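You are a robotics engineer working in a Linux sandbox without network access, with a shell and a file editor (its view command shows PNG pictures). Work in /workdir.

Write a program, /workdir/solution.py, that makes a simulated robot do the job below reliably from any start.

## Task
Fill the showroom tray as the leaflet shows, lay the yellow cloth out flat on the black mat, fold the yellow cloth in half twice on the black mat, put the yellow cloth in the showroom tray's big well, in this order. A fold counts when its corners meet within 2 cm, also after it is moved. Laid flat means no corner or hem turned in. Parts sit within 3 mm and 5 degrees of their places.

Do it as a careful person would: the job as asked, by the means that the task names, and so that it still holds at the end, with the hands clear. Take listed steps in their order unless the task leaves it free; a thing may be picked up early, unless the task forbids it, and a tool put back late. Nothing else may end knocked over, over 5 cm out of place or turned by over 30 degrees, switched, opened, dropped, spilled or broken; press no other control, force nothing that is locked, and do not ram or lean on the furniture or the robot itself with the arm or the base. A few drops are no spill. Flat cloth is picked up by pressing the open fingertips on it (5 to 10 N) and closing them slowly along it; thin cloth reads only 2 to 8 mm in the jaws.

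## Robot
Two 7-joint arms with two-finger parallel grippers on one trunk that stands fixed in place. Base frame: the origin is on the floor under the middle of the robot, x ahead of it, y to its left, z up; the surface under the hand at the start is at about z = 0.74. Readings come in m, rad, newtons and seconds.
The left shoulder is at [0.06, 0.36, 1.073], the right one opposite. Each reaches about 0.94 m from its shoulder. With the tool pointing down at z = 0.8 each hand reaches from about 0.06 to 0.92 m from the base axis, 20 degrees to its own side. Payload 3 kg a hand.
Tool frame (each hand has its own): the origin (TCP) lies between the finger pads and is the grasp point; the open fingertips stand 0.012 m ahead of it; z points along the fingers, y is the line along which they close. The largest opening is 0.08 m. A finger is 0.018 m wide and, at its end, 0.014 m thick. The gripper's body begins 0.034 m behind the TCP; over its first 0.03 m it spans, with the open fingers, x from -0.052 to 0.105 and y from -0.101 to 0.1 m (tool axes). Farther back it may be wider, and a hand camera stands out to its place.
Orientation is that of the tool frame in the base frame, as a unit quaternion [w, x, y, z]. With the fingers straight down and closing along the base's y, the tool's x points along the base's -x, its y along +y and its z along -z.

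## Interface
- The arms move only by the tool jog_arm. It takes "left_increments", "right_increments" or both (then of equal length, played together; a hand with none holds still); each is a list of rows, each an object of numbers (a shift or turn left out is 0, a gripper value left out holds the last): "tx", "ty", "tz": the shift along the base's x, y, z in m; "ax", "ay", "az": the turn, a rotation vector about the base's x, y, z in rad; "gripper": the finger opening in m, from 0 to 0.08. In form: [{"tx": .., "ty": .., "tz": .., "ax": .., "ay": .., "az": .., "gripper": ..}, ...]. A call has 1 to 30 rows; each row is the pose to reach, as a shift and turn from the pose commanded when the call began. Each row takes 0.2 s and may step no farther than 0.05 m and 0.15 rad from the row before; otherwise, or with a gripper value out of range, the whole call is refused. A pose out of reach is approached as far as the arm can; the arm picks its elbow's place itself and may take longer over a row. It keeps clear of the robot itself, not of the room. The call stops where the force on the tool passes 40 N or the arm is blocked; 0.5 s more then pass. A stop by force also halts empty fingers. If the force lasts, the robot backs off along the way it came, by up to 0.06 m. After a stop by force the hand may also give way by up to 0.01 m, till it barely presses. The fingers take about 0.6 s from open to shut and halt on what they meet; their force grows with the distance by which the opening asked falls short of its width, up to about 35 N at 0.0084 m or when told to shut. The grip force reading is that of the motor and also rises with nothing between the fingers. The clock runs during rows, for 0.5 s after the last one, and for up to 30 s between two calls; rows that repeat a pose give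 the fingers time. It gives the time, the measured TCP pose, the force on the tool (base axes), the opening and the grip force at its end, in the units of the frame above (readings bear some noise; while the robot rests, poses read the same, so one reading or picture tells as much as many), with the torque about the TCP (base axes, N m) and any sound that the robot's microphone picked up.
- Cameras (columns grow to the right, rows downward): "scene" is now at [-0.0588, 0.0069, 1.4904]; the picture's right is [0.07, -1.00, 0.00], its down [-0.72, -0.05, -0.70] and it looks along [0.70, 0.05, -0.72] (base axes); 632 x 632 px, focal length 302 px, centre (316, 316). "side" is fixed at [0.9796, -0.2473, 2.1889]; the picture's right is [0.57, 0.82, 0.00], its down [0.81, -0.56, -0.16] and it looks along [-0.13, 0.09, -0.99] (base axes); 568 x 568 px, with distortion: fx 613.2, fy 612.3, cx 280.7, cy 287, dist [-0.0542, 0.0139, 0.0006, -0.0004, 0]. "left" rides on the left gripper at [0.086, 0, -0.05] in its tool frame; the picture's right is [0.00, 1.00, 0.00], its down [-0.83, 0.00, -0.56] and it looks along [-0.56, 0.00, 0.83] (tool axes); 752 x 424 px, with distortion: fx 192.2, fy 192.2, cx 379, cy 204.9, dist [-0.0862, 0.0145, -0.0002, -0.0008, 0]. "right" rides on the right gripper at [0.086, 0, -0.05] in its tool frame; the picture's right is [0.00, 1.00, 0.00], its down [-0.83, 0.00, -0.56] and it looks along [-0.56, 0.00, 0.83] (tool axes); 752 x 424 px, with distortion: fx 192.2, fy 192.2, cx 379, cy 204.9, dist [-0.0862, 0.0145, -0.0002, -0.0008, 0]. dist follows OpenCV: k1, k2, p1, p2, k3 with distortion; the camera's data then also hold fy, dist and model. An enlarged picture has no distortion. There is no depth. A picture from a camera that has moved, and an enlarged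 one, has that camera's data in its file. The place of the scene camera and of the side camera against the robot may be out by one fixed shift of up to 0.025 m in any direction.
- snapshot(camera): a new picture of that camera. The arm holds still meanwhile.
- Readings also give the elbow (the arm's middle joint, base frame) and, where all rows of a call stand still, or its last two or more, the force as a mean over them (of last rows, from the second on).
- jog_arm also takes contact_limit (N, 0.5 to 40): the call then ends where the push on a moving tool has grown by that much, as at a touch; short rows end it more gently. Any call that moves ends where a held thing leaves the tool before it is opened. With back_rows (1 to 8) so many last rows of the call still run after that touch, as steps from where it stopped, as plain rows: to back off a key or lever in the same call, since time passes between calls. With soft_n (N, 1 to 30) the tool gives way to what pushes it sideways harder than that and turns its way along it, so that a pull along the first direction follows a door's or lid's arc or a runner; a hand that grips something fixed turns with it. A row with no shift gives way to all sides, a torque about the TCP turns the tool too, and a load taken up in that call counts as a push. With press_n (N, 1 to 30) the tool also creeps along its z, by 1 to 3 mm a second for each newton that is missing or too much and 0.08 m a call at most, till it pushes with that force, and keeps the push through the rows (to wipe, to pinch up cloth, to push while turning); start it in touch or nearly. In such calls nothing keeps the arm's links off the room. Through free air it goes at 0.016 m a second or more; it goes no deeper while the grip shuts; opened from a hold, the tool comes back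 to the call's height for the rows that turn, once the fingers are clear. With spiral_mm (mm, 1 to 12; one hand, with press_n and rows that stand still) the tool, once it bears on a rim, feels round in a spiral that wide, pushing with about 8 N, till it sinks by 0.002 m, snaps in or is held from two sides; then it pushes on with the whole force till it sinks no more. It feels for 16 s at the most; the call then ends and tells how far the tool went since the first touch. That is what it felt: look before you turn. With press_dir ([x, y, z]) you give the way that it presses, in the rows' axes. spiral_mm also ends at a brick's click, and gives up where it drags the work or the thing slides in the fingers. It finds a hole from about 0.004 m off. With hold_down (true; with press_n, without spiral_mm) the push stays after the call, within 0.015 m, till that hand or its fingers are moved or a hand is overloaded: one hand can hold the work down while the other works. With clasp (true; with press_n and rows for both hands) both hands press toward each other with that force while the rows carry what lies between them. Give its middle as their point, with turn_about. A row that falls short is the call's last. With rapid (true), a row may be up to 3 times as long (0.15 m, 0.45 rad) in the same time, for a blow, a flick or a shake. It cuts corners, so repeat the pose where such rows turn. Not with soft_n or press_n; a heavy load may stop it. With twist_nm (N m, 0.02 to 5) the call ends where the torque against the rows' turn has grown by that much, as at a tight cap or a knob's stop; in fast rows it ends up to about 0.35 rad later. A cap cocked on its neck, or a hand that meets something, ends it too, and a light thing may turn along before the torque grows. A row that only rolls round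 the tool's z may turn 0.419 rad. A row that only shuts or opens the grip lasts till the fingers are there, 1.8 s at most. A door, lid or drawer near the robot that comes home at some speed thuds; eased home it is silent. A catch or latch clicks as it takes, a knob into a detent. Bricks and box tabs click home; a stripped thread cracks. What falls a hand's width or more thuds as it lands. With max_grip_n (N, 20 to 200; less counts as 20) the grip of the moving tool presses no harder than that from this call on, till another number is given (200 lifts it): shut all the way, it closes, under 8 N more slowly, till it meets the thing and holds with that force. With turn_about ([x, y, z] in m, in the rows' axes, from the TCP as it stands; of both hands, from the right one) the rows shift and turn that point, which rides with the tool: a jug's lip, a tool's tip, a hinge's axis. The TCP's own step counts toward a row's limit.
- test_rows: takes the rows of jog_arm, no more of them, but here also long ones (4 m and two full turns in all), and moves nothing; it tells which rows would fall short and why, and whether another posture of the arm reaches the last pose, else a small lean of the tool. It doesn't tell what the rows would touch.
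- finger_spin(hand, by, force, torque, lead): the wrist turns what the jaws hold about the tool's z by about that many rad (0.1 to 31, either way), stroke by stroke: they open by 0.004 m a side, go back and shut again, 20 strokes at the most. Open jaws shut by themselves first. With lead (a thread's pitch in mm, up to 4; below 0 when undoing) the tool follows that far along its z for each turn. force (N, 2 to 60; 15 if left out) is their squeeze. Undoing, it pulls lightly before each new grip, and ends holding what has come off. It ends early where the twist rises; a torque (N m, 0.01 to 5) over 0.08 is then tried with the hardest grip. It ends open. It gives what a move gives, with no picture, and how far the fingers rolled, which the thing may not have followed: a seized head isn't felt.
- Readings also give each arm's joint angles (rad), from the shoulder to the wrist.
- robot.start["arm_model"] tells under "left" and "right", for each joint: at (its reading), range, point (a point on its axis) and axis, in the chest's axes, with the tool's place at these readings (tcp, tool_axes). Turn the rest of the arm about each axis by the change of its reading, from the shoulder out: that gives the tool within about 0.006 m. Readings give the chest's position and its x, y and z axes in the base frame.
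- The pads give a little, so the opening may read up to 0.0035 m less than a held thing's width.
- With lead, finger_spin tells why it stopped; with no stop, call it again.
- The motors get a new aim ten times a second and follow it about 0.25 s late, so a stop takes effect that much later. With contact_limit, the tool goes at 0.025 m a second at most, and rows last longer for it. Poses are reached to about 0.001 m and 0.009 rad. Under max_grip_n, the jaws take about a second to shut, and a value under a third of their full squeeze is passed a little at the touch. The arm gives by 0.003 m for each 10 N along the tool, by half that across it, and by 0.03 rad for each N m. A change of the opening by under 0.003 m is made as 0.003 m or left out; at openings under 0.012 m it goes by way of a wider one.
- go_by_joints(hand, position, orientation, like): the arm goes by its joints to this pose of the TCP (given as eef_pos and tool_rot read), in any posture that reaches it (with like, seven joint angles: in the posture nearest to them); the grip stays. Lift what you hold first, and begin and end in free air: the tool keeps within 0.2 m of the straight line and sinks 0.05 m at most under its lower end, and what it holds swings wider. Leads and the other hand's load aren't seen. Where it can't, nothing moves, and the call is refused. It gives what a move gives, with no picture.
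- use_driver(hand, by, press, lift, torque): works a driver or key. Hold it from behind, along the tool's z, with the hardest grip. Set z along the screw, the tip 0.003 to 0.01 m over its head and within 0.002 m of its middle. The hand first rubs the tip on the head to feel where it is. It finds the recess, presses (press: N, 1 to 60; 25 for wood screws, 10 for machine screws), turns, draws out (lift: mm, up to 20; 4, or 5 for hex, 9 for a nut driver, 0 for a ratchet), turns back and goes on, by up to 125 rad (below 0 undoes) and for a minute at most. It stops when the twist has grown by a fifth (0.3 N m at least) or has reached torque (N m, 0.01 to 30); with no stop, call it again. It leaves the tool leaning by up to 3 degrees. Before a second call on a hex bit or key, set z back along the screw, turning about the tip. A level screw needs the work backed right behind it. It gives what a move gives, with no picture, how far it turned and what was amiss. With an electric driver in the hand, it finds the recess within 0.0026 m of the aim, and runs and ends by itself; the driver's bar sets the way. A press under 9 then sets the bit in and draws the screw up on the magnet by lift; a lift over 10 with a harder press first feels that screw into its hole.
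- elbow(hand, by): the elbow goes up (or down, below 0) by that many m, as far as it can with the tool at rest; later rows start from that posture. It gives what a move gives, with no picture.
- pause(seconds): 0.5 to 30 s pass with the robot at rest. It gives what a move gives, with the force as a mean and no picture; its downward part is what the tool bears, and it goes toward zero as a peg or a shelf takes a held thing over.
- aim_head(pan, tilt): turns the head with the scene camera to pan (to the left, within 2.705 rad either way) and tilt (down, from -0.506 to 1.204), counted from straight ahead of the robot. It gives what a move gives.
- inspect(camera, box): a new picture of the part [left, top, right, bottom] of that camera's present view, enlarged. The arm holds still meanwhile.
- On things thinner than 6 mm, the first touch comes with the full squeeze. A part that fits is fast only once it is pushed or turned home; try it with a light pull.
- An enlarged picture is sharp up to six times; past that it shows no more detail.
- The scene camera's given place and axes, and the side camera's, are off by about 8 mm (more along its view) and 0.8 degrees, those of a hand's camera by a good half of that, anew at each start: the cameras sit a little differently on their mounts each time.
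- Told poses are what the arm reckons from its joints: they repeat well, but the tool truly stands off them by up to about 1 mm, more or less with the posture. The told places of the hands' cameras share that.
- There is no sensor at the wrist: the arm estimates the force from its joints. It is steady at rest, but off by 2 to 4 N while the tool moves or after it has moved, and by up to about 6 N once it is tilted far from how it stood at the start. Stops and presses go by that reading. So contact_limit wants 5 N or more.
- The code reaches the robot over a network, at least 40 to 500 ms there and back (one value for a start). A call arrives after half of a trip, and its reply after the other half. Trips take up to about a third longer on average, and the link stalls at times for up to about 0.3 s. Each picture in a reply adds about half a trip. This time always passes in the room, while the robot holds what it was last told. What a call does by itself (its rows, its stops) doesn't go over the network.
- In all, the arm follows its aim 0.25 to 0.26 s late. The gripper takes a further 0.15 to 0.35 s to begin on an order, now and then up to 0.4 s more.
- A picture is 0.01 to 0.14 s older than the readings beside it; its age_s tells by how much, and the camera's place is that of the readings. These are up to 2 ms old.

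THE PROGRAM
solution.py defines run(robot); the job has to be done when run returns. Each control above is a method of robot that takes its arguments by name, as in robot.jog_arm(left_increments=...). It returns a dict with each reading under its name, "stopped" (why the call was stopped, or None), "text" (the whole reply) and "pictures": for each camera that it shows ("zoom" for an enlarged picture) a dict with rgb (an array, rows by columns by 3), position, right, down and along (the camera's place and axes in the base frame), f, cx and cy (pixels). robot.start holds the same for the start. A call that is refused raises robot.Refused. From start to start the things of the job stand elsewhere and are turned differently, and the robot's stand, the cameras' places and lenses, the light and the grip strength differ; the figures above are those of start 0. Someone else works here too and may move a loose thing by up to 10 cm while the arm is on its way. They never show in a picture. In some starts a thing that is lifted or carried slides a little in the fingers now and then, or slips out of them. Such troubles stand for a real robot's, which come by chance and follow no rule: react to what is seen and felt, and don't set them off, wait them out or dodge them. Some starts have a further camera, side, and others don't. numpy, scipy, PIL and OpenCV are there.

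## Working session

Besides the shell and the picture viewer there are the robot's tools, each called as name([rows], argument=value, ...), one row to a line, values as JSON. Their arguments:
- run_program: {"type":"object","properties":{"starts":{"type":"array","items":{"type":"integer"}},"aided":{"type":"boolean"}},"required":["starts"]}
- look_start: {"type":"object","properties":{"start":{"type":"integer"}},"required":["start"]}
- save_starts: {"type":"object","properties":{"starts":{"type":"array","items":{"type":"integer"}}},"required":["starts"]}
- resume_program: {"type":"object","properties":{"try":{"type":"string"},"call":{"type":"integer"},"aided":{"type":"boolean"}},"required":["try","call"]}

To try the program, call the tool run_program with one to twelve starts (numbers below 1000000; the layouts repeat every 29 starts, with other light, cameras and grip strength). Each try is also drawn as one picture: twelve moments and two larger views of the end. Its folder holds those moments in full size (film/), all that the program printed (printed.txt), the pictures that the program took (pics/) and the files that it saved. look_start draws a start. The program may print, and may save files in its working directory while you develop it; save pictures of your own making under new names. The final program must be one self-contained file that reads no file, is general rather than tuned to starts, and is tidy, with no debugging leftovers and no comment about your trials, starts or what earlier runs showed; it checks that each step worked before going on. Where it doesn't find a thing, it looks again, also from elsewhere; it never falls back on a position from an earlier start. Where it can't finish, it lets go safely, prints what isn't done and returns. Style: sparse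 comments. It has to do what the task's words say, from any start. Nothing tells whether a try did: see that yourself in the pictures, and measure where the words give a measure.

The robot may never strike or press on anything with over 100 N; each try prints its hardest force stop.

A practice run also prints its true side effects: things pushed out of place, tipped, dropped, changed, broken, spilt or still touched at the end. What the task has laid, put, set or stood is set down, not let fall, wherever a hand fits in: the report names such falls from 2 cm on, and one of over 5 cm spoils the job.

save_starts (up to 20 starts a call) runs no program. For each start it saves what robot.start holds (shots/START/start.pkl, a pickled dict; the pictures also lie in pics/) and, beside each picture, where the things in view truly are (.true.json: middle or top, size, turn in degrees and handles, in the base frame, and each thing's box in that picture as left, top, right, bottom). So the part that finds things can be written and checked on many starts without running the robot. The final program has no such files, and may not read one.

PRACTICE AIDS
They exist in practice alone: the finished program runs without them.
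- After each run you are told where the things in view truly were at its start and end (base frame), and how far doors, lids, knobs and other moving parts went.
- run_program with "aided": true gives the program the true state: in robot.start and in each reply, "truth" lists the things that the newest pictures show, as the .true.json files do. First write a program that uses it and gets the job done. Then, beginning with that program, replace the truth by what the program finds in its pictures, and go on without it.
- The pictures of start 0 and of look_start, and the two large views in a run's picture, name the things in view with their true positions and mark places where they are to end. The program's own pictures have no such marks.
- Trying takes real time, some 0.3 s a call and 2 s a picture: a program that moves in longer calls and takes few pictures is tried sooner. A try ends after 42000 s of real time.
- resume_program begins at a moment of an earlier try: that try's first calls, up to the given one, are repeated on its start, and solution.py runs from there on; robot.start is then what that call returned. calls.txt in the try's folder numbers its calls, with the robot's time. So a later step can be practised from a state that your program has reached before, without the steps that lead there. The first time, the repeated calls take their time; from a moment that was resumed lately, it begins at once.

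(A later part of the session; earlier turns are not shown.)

run_program(starts=[202,203,204,205,206,207,208,209,210,211,212,213], aided=true)

```text
start 202: the program ran to its end; ended at 1153 s after 577 calls; force stops 0; side effects: none; picture: runs/120_start202/film.png
truly, at the start (base frame, m): small cleaner bottle middle [0.849, -0.009, 0.78], turned -65.0 degrees; round watch charger middle [0.699, -0.033, 0.746], turned -97.0 degrees; green watch head middle [0.722, -0.158, 0.745], turned -82.0 degrees; green strap pack middle [0.56, -0.077, 0.772], turned 112.0 degrees; round watch charger middle [0.669, 0.031, 0.746], turned 46.0 degrees; purple watch head middle [0.861, -0.133, 0.745], turned 51.0 degrees; purple strap pack middle [0.763, 0.022, 0.772], turned 109.0 degrees; round watch charger middle [0.661, -0.2, 0.746], turned 35.0 degrees; orange watch head middle [0.585, -0.196, 0.745], turned 136.0 degrees; orange strap pack middle [0.594, 0.005, 0.772], turned -8.0 degrees; round watch charger middle [0.637, -0.066, 0.746], turned -178.0 degrees; red watch head middle [0.783, -0.053, 0.745], turned 91.0 degrees; red strap pack middle [0.758, -0.107, 0.772], turned -10.0 degrees; yellow cloth middle [0.769, 0.234, 0.758], its own corners [[0.742, 0.334, 0.743], [0.755, 0.248, 0.744], [0.766, 0.098, 0.743], [0.69, 0.224, 0.744]], 30% lying open; black mat top [0.73, 0.24, 0.742], turned -90.0 degrees; showroom tray's big well top [0.638, -0.335, 0.748], turned -90.0 degrees
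truly, at the end (base frame, m): small cleaner bottle middle [0.847, -0.476, 0.788], turned -126.0 degrees; round watch charger middle [0.847, -0.325, 0.754], turned -143.0 degrees; green watch head middle [0.77, -0.283, 0.753], turned -90.0 degrees; green strap pack middle [0.574, -0.471, 0.78], turned 90.0 degrees; round watch charger middle [0.847, -0.425, 0.754], turned 46.0 degrees; purple watch head middle [0.77, -0.344, 0.753], turned -90.0 degrees; purple strap pack middle [0.618, -0.471, 0.78], turned 90.0 degrees; round watch charger middle [0.847, -0.276, 0.754], turned 35.0 degrees; orange watch head middle [0.77, -0.406, 0.753], turned -90.0 degrees; orange strap pack middle [0.663, -0.47, 0.78], turned 90.0 degrees; round watch charger middle [0.848, -0.375, 0.754], turned -28.0 degrees; red watch head middle [0.77, -0.469, 0.753], turned -90.0 degrees; red strap pack middle [0.705, -0.47, 0.78], turned -90.0 degrees; yellow cloth middle [0.645, -0.333, 0.755], its own corners [[0.695, -0.261, 0.75], [0.701, -0.27, 0.753], [0.703, -0.27, 0.754], [0.701, -0.258, 0.749]], 25% lying open; black mat top [0.73, 0.24, 0.742], turned -90.0 degrees; showroom tray's big well top [0.638, -0.335, 0.748], turned -90.0 degrees
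[13]

start 203: the program ran to its end; ended at 1269 s after 628 calls; force stops 0; side effects: none; picture: runs/120_start203/film.png
truly, at the start (base frame, m): small cleaner bottle middle [0.645, -0.198, 0.78], turned -129.0 degrees; round watch charger middle [0.862, -0.05, 0.746], turned 97.0 degrees; green watch head middle [0.747, -0.205, 0.745], turned -100.0 degrees; green strap pack middle [0.697, 0.03, 0.772], turned -19.0 degrees; round watch charger middle [0.663, -0.105, 0.746], turned -9.0 degrees; purple watch head middle [0.725, -0.14, 0.745], turned -1.0 degrees; purple strap pack middle [0.719, -0.044, 0.772], turned -171.0 degrees; round watch charger middle [0.812, 0.021, 0.746], turned 145.0 degrees; orange watch head middle [0.568, -0.189, 0.745], turned -154.0 degrees; orange strap pack middle [0.785, -0.127, 0.772], turned -156.0 degrees; round watch charger middle [0.634, -0.016, 0.746], turned -162.0 degrees; red watch head middle [0.561, -0.063, 0.745], turned 131.0 degrees; red strap pack middle [0.787, -0.056, 0.772], turned -68.0 degrees; yellow cloth middle [0.757, 0.263, 0.759], its own corners [[0.731, 0.367, 0.743], [0.724, 0.287, 0.743], [0.747, 0.14, 0.743], [0.69, 0.222, 0.756]], 25% lying open; black mat top [0.73, 0.24, 0.742], turned -90.0 degrees; showroom tray's big well top [0.638, -0.335, 0.748], turned -90.0 degrees
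truly, at the end (base frame, m): small cleaner bottle middle [0.847, -0.475, 0.788], turned -129.0 degrees; round watch charger middle [0.848, -0.424, 0.754], turned 6.0 degrees; green watch head middle [0.77, -0.282, 0.753], turned -89.0 degrees; green strap pack middle [0.575, -0.47, 0.78], turned -90.0 degrees; round watch charger middle [0.849, -0.325, 0.754], turned 96.0 degrees; purple watch head middle [0.771, -0.344, 0.753], turned -91.0 degrees; purple strap pack middle [0.618, -0.47, 0.78], turned -90.0 degrees; round watch charger middle [0.847, -0.375, 0.754], turned 85.0 degrees; orange watch head middle [0.771, -0.407, 0.753], turned -90.0 degrees; orange strap pack middle [0.663, -0.47, 0.78], turned -90.0 degrees; round watch charger middle [0.848, -0.276, 0.754], turned -162.0 degrees; red watch head middle [0.771, -0.469, 0.753], turned -90.0 degrees; red strap pack middle [0.706, -0.47, 0.78], turned -90.0 degrees; yellow cloth middle [0.637, -0.339, 0.756], its own corners [[0.701, -0.272, 0.75], [0.698, -0.274, 0.759], [0.69, -0.274, 0.755], [0.693, -0.282, 0.76]], 23% lying open; black mat top [0.73, 0.24, 0.742], turned -90.0 degrees; showroom tray's big well top [0.638, -0.335, 0.748], turned -90.0 degrees
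[16]

start 204: the program ran to its end; ended at 1182 s after 588 calls; force stops 0; side effects: none; picture: runs/120_start204/film.png
truly, at the start (base frame, m): small cleaner bottle middle [0.679, 0.065, 0.78], turned 163.0 degrees; round watch charger middle [0.832, 0.011, 0.746], turned 148.0 degrees; green watch head middle [0.709, -0.142, 0.745], turned -85.0 degrees; green strap pack middle [0.742, -0.014, 0.772], turned -132.0 degrees; round watch charger middle [0.561, -0.092, 0.746], turned 47.0 degrees; purple watch head middle [0.871, -0.069, 0.745], turned -19.0 degrees; purple strap pack middle [0.59, 0.061, 0.772], turned -162.0 degrees; round watch charger middle [0.632, -0.087, 0.746], turned -157.0 degrees; orange watch head middle [0.645, -0.025, 0.745], turned 94.0 degrees; orange strap pack middle [0.863, -0.132, 0.772], turned 0.0 degrees; round watch charger middle [0.767, 0.049, 0.746], turned -39.0 degrees; red watch head middle [0.603, -0.156, 0.745], turned -119.0 degrees; red strap pack middle [0.539, 0.065, 0.772], turned -93.0 degrees; yellow cloth middle [0.74, 0.292, 0.757], its own corners [[0.699, 0.39, 0.743], [0.716, 0.303, 0.744], [0.758, 0.149, 0.743], [0.662, 0.289, 0.746]], 28% lying open; black mat top [0.73, 0.29, 0.742], turned -90.0 degrees; showroom tray's big well top [0.638, -0.285, 0.748], turned -90.0 degrees
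truly, at the end (base frame, m): small cleaner bottle middle [0.848, -0.425, 0.788], turned 162.0 degrees; round watch charger middle [0.847, -0.325, 0.754], turned 87.0 degrees; green watch head middle [0.77, -0.232, 0.753], turned -90.0 degrees; green strap pack middle [0.574, -0.421, 0.78], turned -91.0 degrees; round watch charger middle [0.848, -0.225, 0.754], turned 76.0 degrees; purple watch head middle [0.77, -0.295, 0.753], turned -90.0 degrees; purple strap pack middle [0.618, -0.421, 0.78], turned -90.0 degrees; round watch charger middle [0.848, -0.274, 0.754], turned -142.0 degrees; orange watch head middle [0.77, -0.356, 0.753], turned -91.0 degrees; orange strap pack middle [0.662, -0.421, 0.78], turned -90.0 degrees; round watch charger middle [0.848, -0.375, 0.754], turned -84.0 degrees; red watch head middle [0.77, -0.419, 0.753], turned -89.0 degrees; red strap pack middle [0.706, -0.421, 0.78], turned -90.0 degrees; yellow cloth middle [0.64, -0.291, 0.756], its own corners [[0.702, -0.228, 0.754], [0.694, -0.228, 0.755], [0.697, -0.229, 0.758], [0.709, -0.239, 0.749]], 25% lying open; black mat top [0.73, 0.29, 0.742], turned -90.0 degrees; showroom tray's big well top [0.638, -0.285, 0.748], turned -90.0 degrees
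[20]

start 205: the program ran to its end; ended at 2367 s after 1129 calls; force stops 0; side effects: none; picture: runs/120_start205/film.png
truly, at the start (base frame, m): small cleaner bottle middle [0.648, 0.009, 0.78], turned -90.0 degrees; round watch charger middle [0.641, -0.091, 0.746], turned -127.0 degrees; green watch head middle [0.739, -0.189, 0.745], turned -66.0 degrees; green strap pack middle [0.827, -0.135, 0.772], turned -6.0 degrees; round watch charger middle [0.646, -0.157, 0.746], turned -91.0 degrees; purple watch head middle [0.907, -0.109, 0.745], turned -22.0 degrees; purple strap pack middle [0.698, -0.002, 0.772], turned 73.0 degrees; round watch charger middle [0.751, -0.104, 0.746], turned 109.0 degrees; orange watch head middle [0.587, -0.002, 0.745], turned 110.0 degrees; orange strap pack middle [0.813, -0.076, 0.772], turned -42.0 degrees; round watch charger middle [0.841, -0.205, 0.746], turned 114.0 degrees; red watch head middle [0.829, 0.014, 0.745], turned 110.0 degrees; red strap pack middle [0.754, -0.027, 0.772], turned -106.0 degrees; yellow cloth middle [0.786, 0.245, 0.761], its own corners [[0.817, 0.328, 0.743], [0.79, 0.24, 0.743], [0.709, 0.143, 0.743], [0.723, 0.296, 0.744]], 28% lying open; black mat top [0.78, 0.24, 0.742], turned -90.0 degrees; showroom tray's big well top [0.688, -0.335, 0.748], turned -90.0 degrees
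truly, at the end (base frame, m): small cleaner bottle middle [0.898, -0.475, 0.788], turned -74.0 degrees; round watch charger middle [0.898, -0.325, 0.754], turned 83.0 degrees; green watch head middle [0.82, -0.281, 0.753], turned -90.0 degrees; green strap pack middle [0.624, -0.47, 0.78], turned -90.0 degrees; round watch charger middle [0.898, -0.275, 0.754], turned -61.0 degrees; purple watch head middle [0.82, -0.344, 0.753], turned -90.0 degrees; purple strap pack middle [0.668, -0.471, 0.78], turned 90.0 degrees; round watch charger middle [0.898, -0.425, 0.754], turned 34.0 degrees; orange watch head middle [0.82, -0.406, 0.753], turned -89.0 degrees; orange strap pack middle [0.712, -0.471, 0.78], turned -91.0 degrees; round watch charger middle [0.898, -0.375, 0.754], turned -16.0 degrees; red watch head middle [0.82, -0.469, 0.753], turned -90.0 degrees; red strap pack middle [0.757, -0.47, 0.78], turned -90.0 degrees; yellow cloth middle [0.71, 0.167, 0.747], its own corners [[0.623, 0.135, 0.745], [0.648, 0.125, 0.744], [0.631, 0.125, 0.748], [0.629, 0.126, 0.743]], 27% lying open; black mat top [0.78, 0.24, 0.742], turned -90.0 degrees; showroom tray's big well top [0.688, -0.335, 0.748], turned -90.0 degrees
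Trouble('limit')

start 206: the program ran to its end; ended at 947 s after 515 calls; force stops 0; side effects: none; picture: runs/120_start206/film.png
truly, at the start (base frame, m): small cleaner bottle middle [0.714, -0.177, 0.78], turned 123.0 degrees; round watch charger middle [0.664, -0.283, 0.746], turned 71.0 degrees; green watch head middle [0.769, -0.3, 0.745], turned -76.0 degrees; green strap pack middle [0.76, -0.129, 0.772], turned 174.0 degrees; round watch charger middle [0.833, -0.244, 0.746], turned -59.0 degrees; purple watch head middle [0.878, -0.3, 0.745], turned -2.0 degrees; purple strap pack middle [0.65, -0.225, 0.772], turned -36.0 degrees; round watch charger middle [0.699, -0.114, 0.746], turned 104.0 degrees; orange watch head middle [0.812, -0.18, 0.745], turned 79.0 degrees; orange strap pack middle [0.924, -0.305, 0.772], turned 92.0 degrees; round watch charger middle [0.91, -0.195, 0.746], turned 9.0 degrees; red watch head middle [0.598, -0.158, 0.745], turned -95.0 degrees; red strap pack middle [0.826, -0.116, 0.772], turned -77.0 degrees; yellow cloth middle [0.739, 0.133, 0.761], its own corners [[0.773, 0.215, 0.743], [0.738, 0.133, 0.743], [0.673, 0.02, 0.743], [0.699, 0.187, 0.745]], 25% lying open; black mat top [0.78, 0.14, 0.742], turned -90.0 degrees; showroom tray's big well top [0.688, -0.435, 0.748], turned -90.0 degrees
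truly, at the end (base frame, m): small cleaner bottle middle [0.898, -0.576, 0.788], turned 122.0 degrees; round watch charger middle [0.898, -0.525, 0.754], turned 57.0 degrees; green watch head middle [0.82, -0.381, 0.753], turned -90.0 degrees; green strap pack middle [0.624, -0.57, 0.78], turned 90.0 degrees; round watch charger middle [0.898, -0.426, 0.754], turned 152.0 degrees; purple watch head middle [0.821, -0.444, 0.753], turned -90.0 degrees; purple strap pack middle [0.668, -0.57, 0.78], turned -90.0 degrees; round watch charger middle [0.898, -0.375, 0.754], turned 164.0 degrees; orange watch head middle [0.82, -0.507, 0.753], turned -90.0 degrees; orange strap pack middle [0.712, -0.571, 0.78], turned 90.0 degrees; round watch charger middle [0.898, -0.475, 0.754], turned -51.0 degrees; red watch head middle [0.82, -0.568, 0.753], turned -90.0 degrees; red strap pack middle [0.756, -0.571, 0.78], turned -90.0 degrees; yellow cloth middle [0.694, -0.443, 0.753], its own corners [[0.75, -0.369, 0.75], [0.751, -0.376, 0.748], [0.746, -0.37, 0.752], [0.742, -0.377, 0.751]], 25% lying open; black mat top [0.78, 0.14, 0.742], turned -90.0 degrees; showroom tray's big well top [0.688, -0.435, 0.748], turned -90.0 degrees
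[11]

start 207: the program ran to its end; ended at 2719 s after 1234 calls; force stops 0; side effects: none; picture: runs/120_start207/film.png
truly, at the start (base frame, m): small cleaner bottle middle [0.65, 0.018, 0.78], turned -12.0 degrees; round watch charger middle [0.543, -0.195, 0.746], turned -93.0 degrees; green watch head middle [0.722, -0.16, 0.745], turned -65.0 degrees; green strap pack middle [0.76, -0.044, 0.772], turned 175.0 degrees; round watch charger middle [0.666, -0.039, 0.746], turned -144.0 degrees; purple watch head middle [0.585, -0.11, 0.745], turned 81.0 degrees; purple strap pack middle [0.772, 0.011, 0.772], turned -96.0 degrees; round watch charger middle [0.871, -0.038, 0.746], turned -129.0 degrees; orange watch head middle [0.644, -0.181, 0.745], turned 4.0 degrees; orange strap pack middle [0.823, -0.197, 0.772], turned 28.0 degrees; round watch charger middle [0.57, 0.005, 0.746], turned 158.0 degrees; red watch head middle [0.842, -0.123, 0.745], turned -14.0 degrees; red strap pack middle [0.651, -0.103, 0.772], turned -28.0 degrees; yellow cloth middle [0.761, 0.232, 0.762], its own corners [[0.765, 0.32, 0.743], [0.759, 0.231, 0.743], [0.727, 0.109, 0.743], [0.701, 0.264, 0.743]], 25% lying open; black mat top [0.73, 0.24, 0.742], turned -90.0 degrees; showroom tray's big well top [0.638, -0.335, 0.748], turned -90.0 degrees
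truly, at the end (base frame, m): small cleaner bottle middle [0.847, -0.475, 0.788], turned -12.0 degrees; round watch charger middle [0.848, -0.275, 0.754], turned -93.0 degrees; green watch head middle [0.771, -0.282, 0.753], turned -90.0 degrees; green strap pack middle [0.574, -0.47, 0.78], turned -90.0 degrees; round watch charger middle [0.848, -0.375, 0.754], turned -144.0 degrees; purple watch head middle [0.77, -0.344, 0.753], turned -89.0 degrees; purple strap pack middle [0.618, -0.47, 0.78], turned -90.0 degrees; round watch charger middle [0.849, -0.425, 0.754], turned 141.0 degrees; orange watch head middle [0.77, -0.406, 0.753], turned -90.0 degrees; orange strap pack middle [0.663, -0.47, 0.78], turned -90.0 degrees; round watch charger middle [0.848, -0.325, 0.754], turned 158.0 degrees; red watch head middle [0.77, -0.469, 0.753], turned -90.0 degrees; red strap pack middle [0.706, -0.471, 0.78], turned -90.0 degrees; yellow cloth middle [0.576, 0.197, 0.729], its own corners [[0.696, 0.063, 0.753], [0.5, 0.087, 0.665], [0.51, 0.333, 0.663], [0.693, 0.317, 0.743]], 70% lying open; black mat top [0.73, 0.24, 0.742], turned -90.0 degrees; showroom tray's big well top [0.638, -0.335, 0.748], turned -90.0 degrees
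Trouble('limit')

start 208: the program ran to its end; ended at 950 s after 485 calls; force stops 0; side effects: none; picture: runs/120_start208/film.png
truly, at the start (base frame, m): small cleaner bottle middle [0.69, 0.039, 0.78], turned -2.0 degrees; round watch charger middle [0.572, -0.066, 0.746], turned 121.0 degrees; green watch head middle [0.74, -0.127, 0.745], turned -86.0 degrees; green strap pack middle [0.686, -0.083, 0.772], turned 87.0 degrees; round watch charger middle [0.682, -0.016, 0.746], turned 125.0 degrees; purple watch head middle [0.629, -0.125, 0.745], turned 177.0 degrees; purple strap pack middle [0.841, 0.002, 0.772], turned -88.0 degrees; round watch charger middle [0.62, 0.021, 0.746], turned -17.0 degrees; orange watch head middle [0.558, -0.137, 0.745], turned -86.0 degrees; orange strap pack middle [0.775, -0.001, 0.772], turned 31.0 degrees; round watch charger middle [0.559, 0.064, 0.746], turned -28.0 degrees; red watch head middle [0.876, -0.127, 0.745], turned 87.0 degrees; red strap pack middle [0.812, -0.113, 0.772], turned 106.0 degrees; yellow cloth middle [0.713, 0.288, 0.758], its own corners [[0.732, 0.367, 0.743], [0.719, 0.275, 0.743], [0.65, 0.158, 0.743], [0.661, 0.35, 0.755]], 30% lying open; black mat top [0.73, 0.29, 0.742], turned -90.0 degrees; showroom tray's big well top [0.638, -0.285, 0.748], turned -90.0 degrees
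truly, at the end (base frame, m): small cleaner bottle middle [0.848, -0.425, 0.788], turned -3.0 degrees; round watch charger middle [0.848, -0.275, 0.754], turned 122.0 degrees; green watch head middle [0.77, -0.232, 0.753], turned -90.0 degrees; green strap pack middle [0.574, -0.419, 0.78], turned 90.0 degrees; round watch charger middle [0.848, -0.375, 0.754], turned 95.0 degrees; purple watch head middle [0.77, -0.293, 0.753], turned -90.0 degrees; purple strap pack middle [0.618, -0.42, 0.78], turned -90.0 degrees; round watch charger middle [0.848, -0.325, 0.754], turned -32.0 degrees; orange watch head middle [0.769, -0.355, 0.753], turned -90.0 degrees; orange strap pack middle [0.663, -0.42, 0.78], turned 90.0 degrees; round watch charger middle [0.848, -0.225, 0.754], turned -28.0 degrees; red watch head middle [0.771, -0.418, 0.753], turned -90.0 degrees; red strap pack middle [0.707, -0.42, 0.78], turned 90.0 degrees; yellow cloth middle [0.653, -0.294, 0.755], its own corners [[0.696, -0.224, 0.749], [0.708, -0.227, 0.754], [0.703, -0.225, 0.754], [0.699, -0.226, 0.751]], 25% lying open; black mat top [0.73, 0.29, 0.742], turned -90.0 degrees; showroom tray's big well top [0.638, -0.285, 0.748], turned -90.0 degrees
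[13]

start 209: the program ran to its end; ended at 939 s after 455 calls; force stops 0; side effects: none; picture: runs/120_start209/film.png
truly, at the start (base frame, m): small cleaner bottle middle [0.754, -0.111, 0.78], turned 4.0 degrees; round watch charger middle [0.56, -0.032, 0.746], turned 36.0 degrees; green watch head middle [0.697, -0.251, 0.745], turned -60.0 degrees; green strap pack middle [0.619, -0.041, 0.772], turned 58.0 degrees; round watch charger middle [0.71, -0.178, 0.746], turned 35.0 degrees; purple watch head middle [0.758, -0.251, 0.745], turned -84.0 degrees; purple strap pack middle [0.592, -0.173, 0.772], turned -26.0 degrees; round watch charger middle [0.846, -0.129, 0.746], turned -1.0 degrees; orange watch head middle [0.561, -0.233, 0.745], turned -67.0 degrees; orange strap pack middle [0.592, -0.116, 0.772], turned -109.0 degrees; round watch charger middle [0.74, -0.037, 0.746], turned 90.0 degrees; red watch head middle [0.902, -0.203, 0.745], turned -11.0 degrees; red strap pack middle [0.855, -0.043, 0.772], turned 50.0 degrees; yellow cloth middle [0.659, 0.204, 0.757], its own corners [[0.702, 0.307, 0.743], [0.677, 0.217, 0.742], [0.602, 0.062, 0.743], [0.58, 0.235, 0.747]], 28% lying open; black mat top [0.73, 0.19, 0.742], turned -90.0 degrees; showroom tray's big well top [0.638, -0.385, 0.748], turned -90.0 degrees
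truly, at the end (base frame, m): small cleaner bottle middle [0.847, -0.525, 0.788], turned 4.0 degrees; round watch charger middle [0.848, -0.425, 0.754], turned 20.0 degrees; green watch head middle [0.771, -0.331, 0.753], turned -90.0 degrees; green strap pack middle [0.574, -0.521, 0.78], turned 91.0 degrees; round watch charger middle [0.847, -0.326, 0.754], turned 35.0 degrees; purple watch head middle [0.77, -0.394, 0.753], turned -90.0 degrees; purple strap pack middle [0.619, -0.519, 0.78], turned -90.0 degrees; round watch charger middle [0.848, -0.474, 0.754], turned -76.0 degrees; orange watch head middle [0.77, -0.456, 0.753], turned -90.0 degrees; orange strap pack middle [0.662, -0.519, 0.78], turned -90.0 degrees; round watch charger middle [0.847, -0.375, 0.754], turned 75.0 degrees; red watch head middle [0.77, -0.518, 0.753], turned -90.0 degrees; red strap pack middle [0.706, -0.52, 0.78], turned 90.0 degrees; yellow cloth middle [0.637, -0.401, 0.756], its own corners [[0.691, -0.328, 0.751], [0.696, -0.328, 0.749], [0.687, -0.334, 0.755], [0.683, -0.335, 0.753]], 24% lying open; black mat top [0.73, 0.19, 0.742], turned -90.0 degrees; showroom tray's big well top [0.638, -0.385, 0.748], turned -90.0 degrees
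[15]

start 210: the program ran to its end; ended at 1187 s after 532 calls; force stops 0; side effects: none; picture: runs/120_start210/film.png
truly, at the start (base frame, m): small cleaner bottle middle [0.604, -0.153, 0.78], turned 39.0 degrees; round watch charger middle [0.762, -0.116, 0.746], turned -78.0 degrees; green watch head middle [0.767, -0.26, 0.745], turned -89.0 degrees; green strap pack middle [0.923, -0.236, 0.772], turned -151.0 degrees; round watch charger middle [0.612, -0.092, 0.746], turned -167.0 degrees; purple watch head middle [0.706, -0.119, 0.745], turned 89.0 degrees; purple strap pack middle [0.673, -0.178, 0.772], turned -157.0 degrees; round watch charger middle [0.819, -0.017, 0.746], turned -28.0 degrees; orange watch head middle [0.836, -0.225, 0.745], turned -8.0 degrees; orange strap pack middle [0.741, -0.035, 0.772], turned -70.0 degrees; round watch charger middle [0.829, -0.147, 0.746], turned -154.0 degrees; red watch head middle [0.621, -0.254, 0.745], turned -96.0 degrees; red strap pack middle [0.741, -0.182, 0.772], turned -101.0 degrees; yellow cloth middle [0.75, 0.19, 0.763], its own corners [[0.782, 0.283, 0.743], [0.75, 0.196, 0.744], [0.662, 0.105, 0.743], [0.665, 0.169, 0.755]], 23% lying open; black mat top [0.78, 0.19, 0.742], turned -90.0 degrees; showroom tray's big well top [0.688, -0.385, 0.748], turned -90.0 degrees
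truly, at the end (base frame, m): small cleaner bottle middle [0.897, -0.526, 0.788], turned 54.0 degrees; round watch charger middle [0.899, -0.425, 0.754], turned 87.0 degrees; green watch head middle [0.821, -0.332, 0.753], turned -90.0 degrees; green strap pack middle [0.624, -0.521, 0.78], turned 90.0 degrees; round watch charger middle [0.898, -0.325, 0.754], turned -97.0 degrees; purple watch head middle [0.82, -0.394, 0.753], turned -90.0 degrees; purple strap pack middle [0.669, -0.52, 0.78], turned -90.0 degrees; round watch charger middle [0.898, -0.476, 0.754], turned -73.0 degrees; orange watch head middle [0.82, -0.456, 0.753], turned -90.0 degrees; orange strap pack middle [0.713, -0.52, 0.78], turned -90.0 degrees; round watch charger middle [0.898, -0.375, 0.754], turned 173.0 degrees; red watch head middle [0.821, -0.518, 0.753], turned -90.0 degrees; red strap pack middle [0.757, -0.52, 0.78], turned -90.0 degrees; yellow cloth middle [0.697, -0.402, 0.755], its own corners [[0.744, -0.33, 0.749], [0.747, -0.331, 0.749], [0.749, -0.332, 0.749], [0.753, -0.335, 0.754]], 24% lying open; black mat top [0.78, 0.19, 0.742], turned -90.0 degrees; showroom tray's big well top [0.688, -0.385, 0.748], turned -90.0 degrees
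[11]

start 211: the program ran to its end; ended at 1040 s after 469 calls; force stops 0; side effects: none; picture: runs/120_start211/film.png
truly, at the start (base frame, m): small cleaner bottle middle [0.724, -0.179, 0.78], turned 157.0 degrees; round watch charger middle [0.813, -0.094, 0.746], turned -17.0 degrees; green watch head middle [0.745, -0.253, 0.745], turned -81.0 degrees; green strap pack middle [0.585, -0.066, 0.772], turned -159.0 degrees; round watch charger middle [0.824, -0.174, 0.746], turned 167.0 degrees; purple watch head middle [0.735, -0.107, 0.745], turned 72.0 degrees; purple strap pack middle [0.552, -0.17, 0.772], turned 172.0 degrees; round watch charger middle [0.779, -0.034, 0.746], turned 32.0 degrees; orange watch head middle [0.553, -0.239, 0.745], turned 109.0 degrees; orange strap pack middle [0.525, -0.041, 0.772], turned 93.0 degrees; round watch charger middle [0.625, -0.157, 0.746], turned 159.0 degrees; red watch head middle [0.644, -0.247, 0.745], turned -153.0 degrees; red strap pack middle [0.696, -0.013, 0.772], turned 151.0 degrees; yellow cloth middle [0.673, 0.205, 0.76], its own corners [[0.641, 0.293, 0.743], [0.652, 0.21, 0.743], [0.705, 0.072, 0.743], [0.593, 0.205, 0.753]], 28% lying open; black mat top [0.73, 0.19, 0.742], turned -90.0 degrees; showroom tray's big well top [0.638, -0.385, 0.748], turned -90.0 degrees
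truly, at the end (base frame, m): small cleaner bottle middle [0.848, -0.525, 0.788], turned 159.0 degrees; round watch charger middle [0.849, -0.374, 0.754], turned -62.0 degrees; green watch head middle [0.77, -0.332, 0.753], turned -90.0 degrees; green strap pack middle [0.574, -0.519, 0.78], turned -90.0 degrees; round watch charger middle [0.848, -0.325, 0.754], turned 167.0 degrees; purple watch head middle [0.77, -0.394, 0.753], turned -90.0 degrees; purple strap pack middle [0.617, -0.52, 0.78], turned 90.0 degrees; round watch charger middle [0.848, -0.474, 0.754], turned 16.0 degrees; orange watch head middle [0.77, -0.456, 0.753], turned -90.0 degrees; orange strap pack middle [0.662, -0.521, 0.78], turned 90.0 degrees; round watch charger middle [0.848, -0.425, 0.754], turned -52.0 degrees; red watch head middle [0.77, -0.517, 0.753], turned -90.0 degrees; red strap pack middle [0.706, -0.519, 0.78], turned 90.0 degrees; yellow cloth middle [0.641, -0.391, 0.755], its own corners [[0.699, -0.326, 0.75], [0.706, -0.333, 0.75], [0.697, -0.325, 0.751], [0.691, -0.33, 0.751]], 26% lying open; black mat top [0.73, 0.19, 0.742], turned -90.0 degrees; showroom tray's big well top [0.638, -0.385, 0.748], turned -90.0 degrees
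[15]

start 212: the program ran to its end; ended at 1067 s after 539 calls; force stops 0; side effects: none; picture: runs/120_start212/film.png
truly, at the start (base frame, m): small cleaner bottle middle [0.73, -0.048, 0.78], turned -48.0 degrees; round watch charger middle [0.648, -0.053, 0.746], turned 93.0 degrees; green watch head middle [0.708, -0.19, 0.745], turned -86.0 degrees; green strap pack middle [0.847, -0.052, 0.772], turned -18.0 degrees; round watch charger middle [0.608, -0.191, 0.746], turned 22.0 degrees; purple watch head middle [0.811, -0.186, 0.745], turned 3.0 degrees; purple strap pack middle [0.695, 0.028, 0.772], turned -106.0 degrees; round watch charger middle [0.636, -0.11, 0.746], turned 170.0 degrees; orange watch head middle [0.758, -0.118, 0.745], turned -154.0 degrees; orange strap pack middle [0.759, -0.207, 0.772], turned -94.0 degrees; round watch charger middle [0.572, -0.1, 0.746], turned 0.0 degrees; red watch head middle [0.854, -0.114, 0.745], turned 129.0 degrees; red strap pack middle [0.594, 0.017, 0.772], turned -64.0 degrees; yellow cloth middle [0.724, 0.243, 0.76], its own corners [[0.724, 0.34, 0.743], [0.71, 0.249, 0.743], [0.711, 0.106, 0.743], [0.654, 0.266, 0.744]], 28% lying open; black mat top [0.73, 0.24, 0.742], turned -90.0 degrees; showroom tray's big well top [0.638, -0.335, 0.748], turned -90.0 degrees
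truly, at the end (base frame, m): small cleaner bottle middle [0.848, -0.475, 0.788], turned -48.0 degrees; round watch charger middle [0.848, -0.424, 0.754], turned 3.0 degrees; green watch head middle [0.77, -0.282, 0.753], turned -90.0 degrees; green strap pack middle [0.574, -0.47, 0.78], turned 90.0 degrees; round watch charger middle [0.847, -0.274, 0.754], turned 22.0 degrees; purple watch head middle [0.771, -0.344, 0.753], turned -90.0 degrees; purple strap pack middle [0.618, -0.471, 0.78], turned -90.0 degrees; round watch charger middle [0.848, -0.375, 0.754], turned -84.0 degrees; orange watch head middle [0.77, -0.405, 0.753], turned -90.0 degrees; orange strap pack middle [0.662, -0.471, 0.78], turned -90.0 degrees; round watch charger middle [0.847, -0.325, 0.754], turned 59.0 degrees; red watch head middle [0.77, -0.468, 0.753], turned -90.0 degrees; red strap pack middle [0.706, -0.47, 0.78], turned -91.0 degrees; yellow cloth middle [0.647, -0.345, 0.756], its own corners [[0.691, -0.272, 0.749], [0.7, -0.284, 0.751], [0.705, -0.282, 0.754], [0.7, -0.283, 0.749]], 24% lying open; black mat top [0.73, 0.24, 0.742], turned -90.0 degrees; showroom tray's big well top [0.638, -0.335, 0.748], turned -90.0 degrees
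[18]

start 213: the program ran to its end; ended at 2028 s after 851 calls; force stops 1, the hardest at 54 N; side effects: none; picture: runs/120_start213/film.png
truly, at the start (base frame, m): small cleaner bottle middle [0.573, 0.038, 0.78], turned 170.0 degrees; round watch charger middle [0.85, 0.075, 0.746], turned 47.0 degrees; green watch head middle [0.738, -0.096, 0.745], turned -82.0 degrees; green strap pack middle [0.642, -0.073, 0.772], turned 72.0 degrees; round watch charger middle [0.75, -0.023, 0.746], turned 80.0 degrees; purple watch head middle [0.761, 0.103, 0.745], turned 130.0 degrees; purple strap pack middle [0.56, 0.111, 0.772], turned -86.0 degrees; round watch charger middle [0.856, -0.106, 0.746], turned 33.0 degrees; orange watch head middle [0.554, -0.018, 0.745], turned -90.0 degrees; orange strap pack middle [0.845, -0.04, 0.772], turned -91.0 degrees; round watch charger middle [0.664, -0.014, 0.746], turned -95.0 degrees; red watch head middle [0.691, 0.103, 0.745], turned -147.0 degrees; red strap pack middle [0.684, 0.042, 0.772], turned 39.0 degrees; yellow cloth middle [0.777, 0.354, 0.765], its own corners [[0.808, 0.446, 0.743], [0.766, 0.363, 0.743], [0.708, 0.252, 0.743], [0.719, 0.4, 0.745]], 25% lying open; black mat top [0.73, 0.34, 0.742], turned -90.0 degrees; showroom tray's big well top [0.638, -0.235, 0.748], turned -90.0 degrees
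truly, at the end (base frame, m): small cleaner bottle middle [0.848, -0.375, 0.788], turned 171.0 degrees; round watch charger middle [0.847, -0.325, 0.754], turned -28.0 degrees; green watch head middle [0.77, -0.182, 0.753], turned -91.0 degrees; green strap pack middle [0.574, -0.37, 0.78], turned 90.0 degrees; round watch charger middle [0.848, -0.175, 0.754], turned -55.0 degrees; purple watch head middle [0.77, -0.244, 0.753], turned -90.0 degrees; purple strap pack middle [0.618, -0.37, 0.78], turned -90.0 degrees; round watch charger middle [0.847, -0.274, 0.754], turned -30.0 degrees; orange watch head middle [0.77, -0.306, 0.753], turned -90.0 degrees; orange strap pack middle [0.661, -0.369, 0.78], turned 89.0 degrees; round watch charger middle [0.848, -0.225, 0.754], turned 115.0 degrees; red watch head middle [0.77, -0.368, 0.753], turned -90.0 degrees; red strap pack middle [0.706, -0.37, 0.78], turned -90.0 degrees; yellow cloth middle [0.644, -0.245, 0.755], its own corners [[0.698, -0.174, 0.749], [0.697, -0.18, 0.748], [0.698, -0.179, 0.751], [0.695, -0.177, 0.751]], 25% lying open; black mat top [0.73, 0.34, 0.742], turned -90.0 degrees; showroom tray's big well top [0.638, -0.235, 0.748], turned -90.0 degrees
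[6]
```

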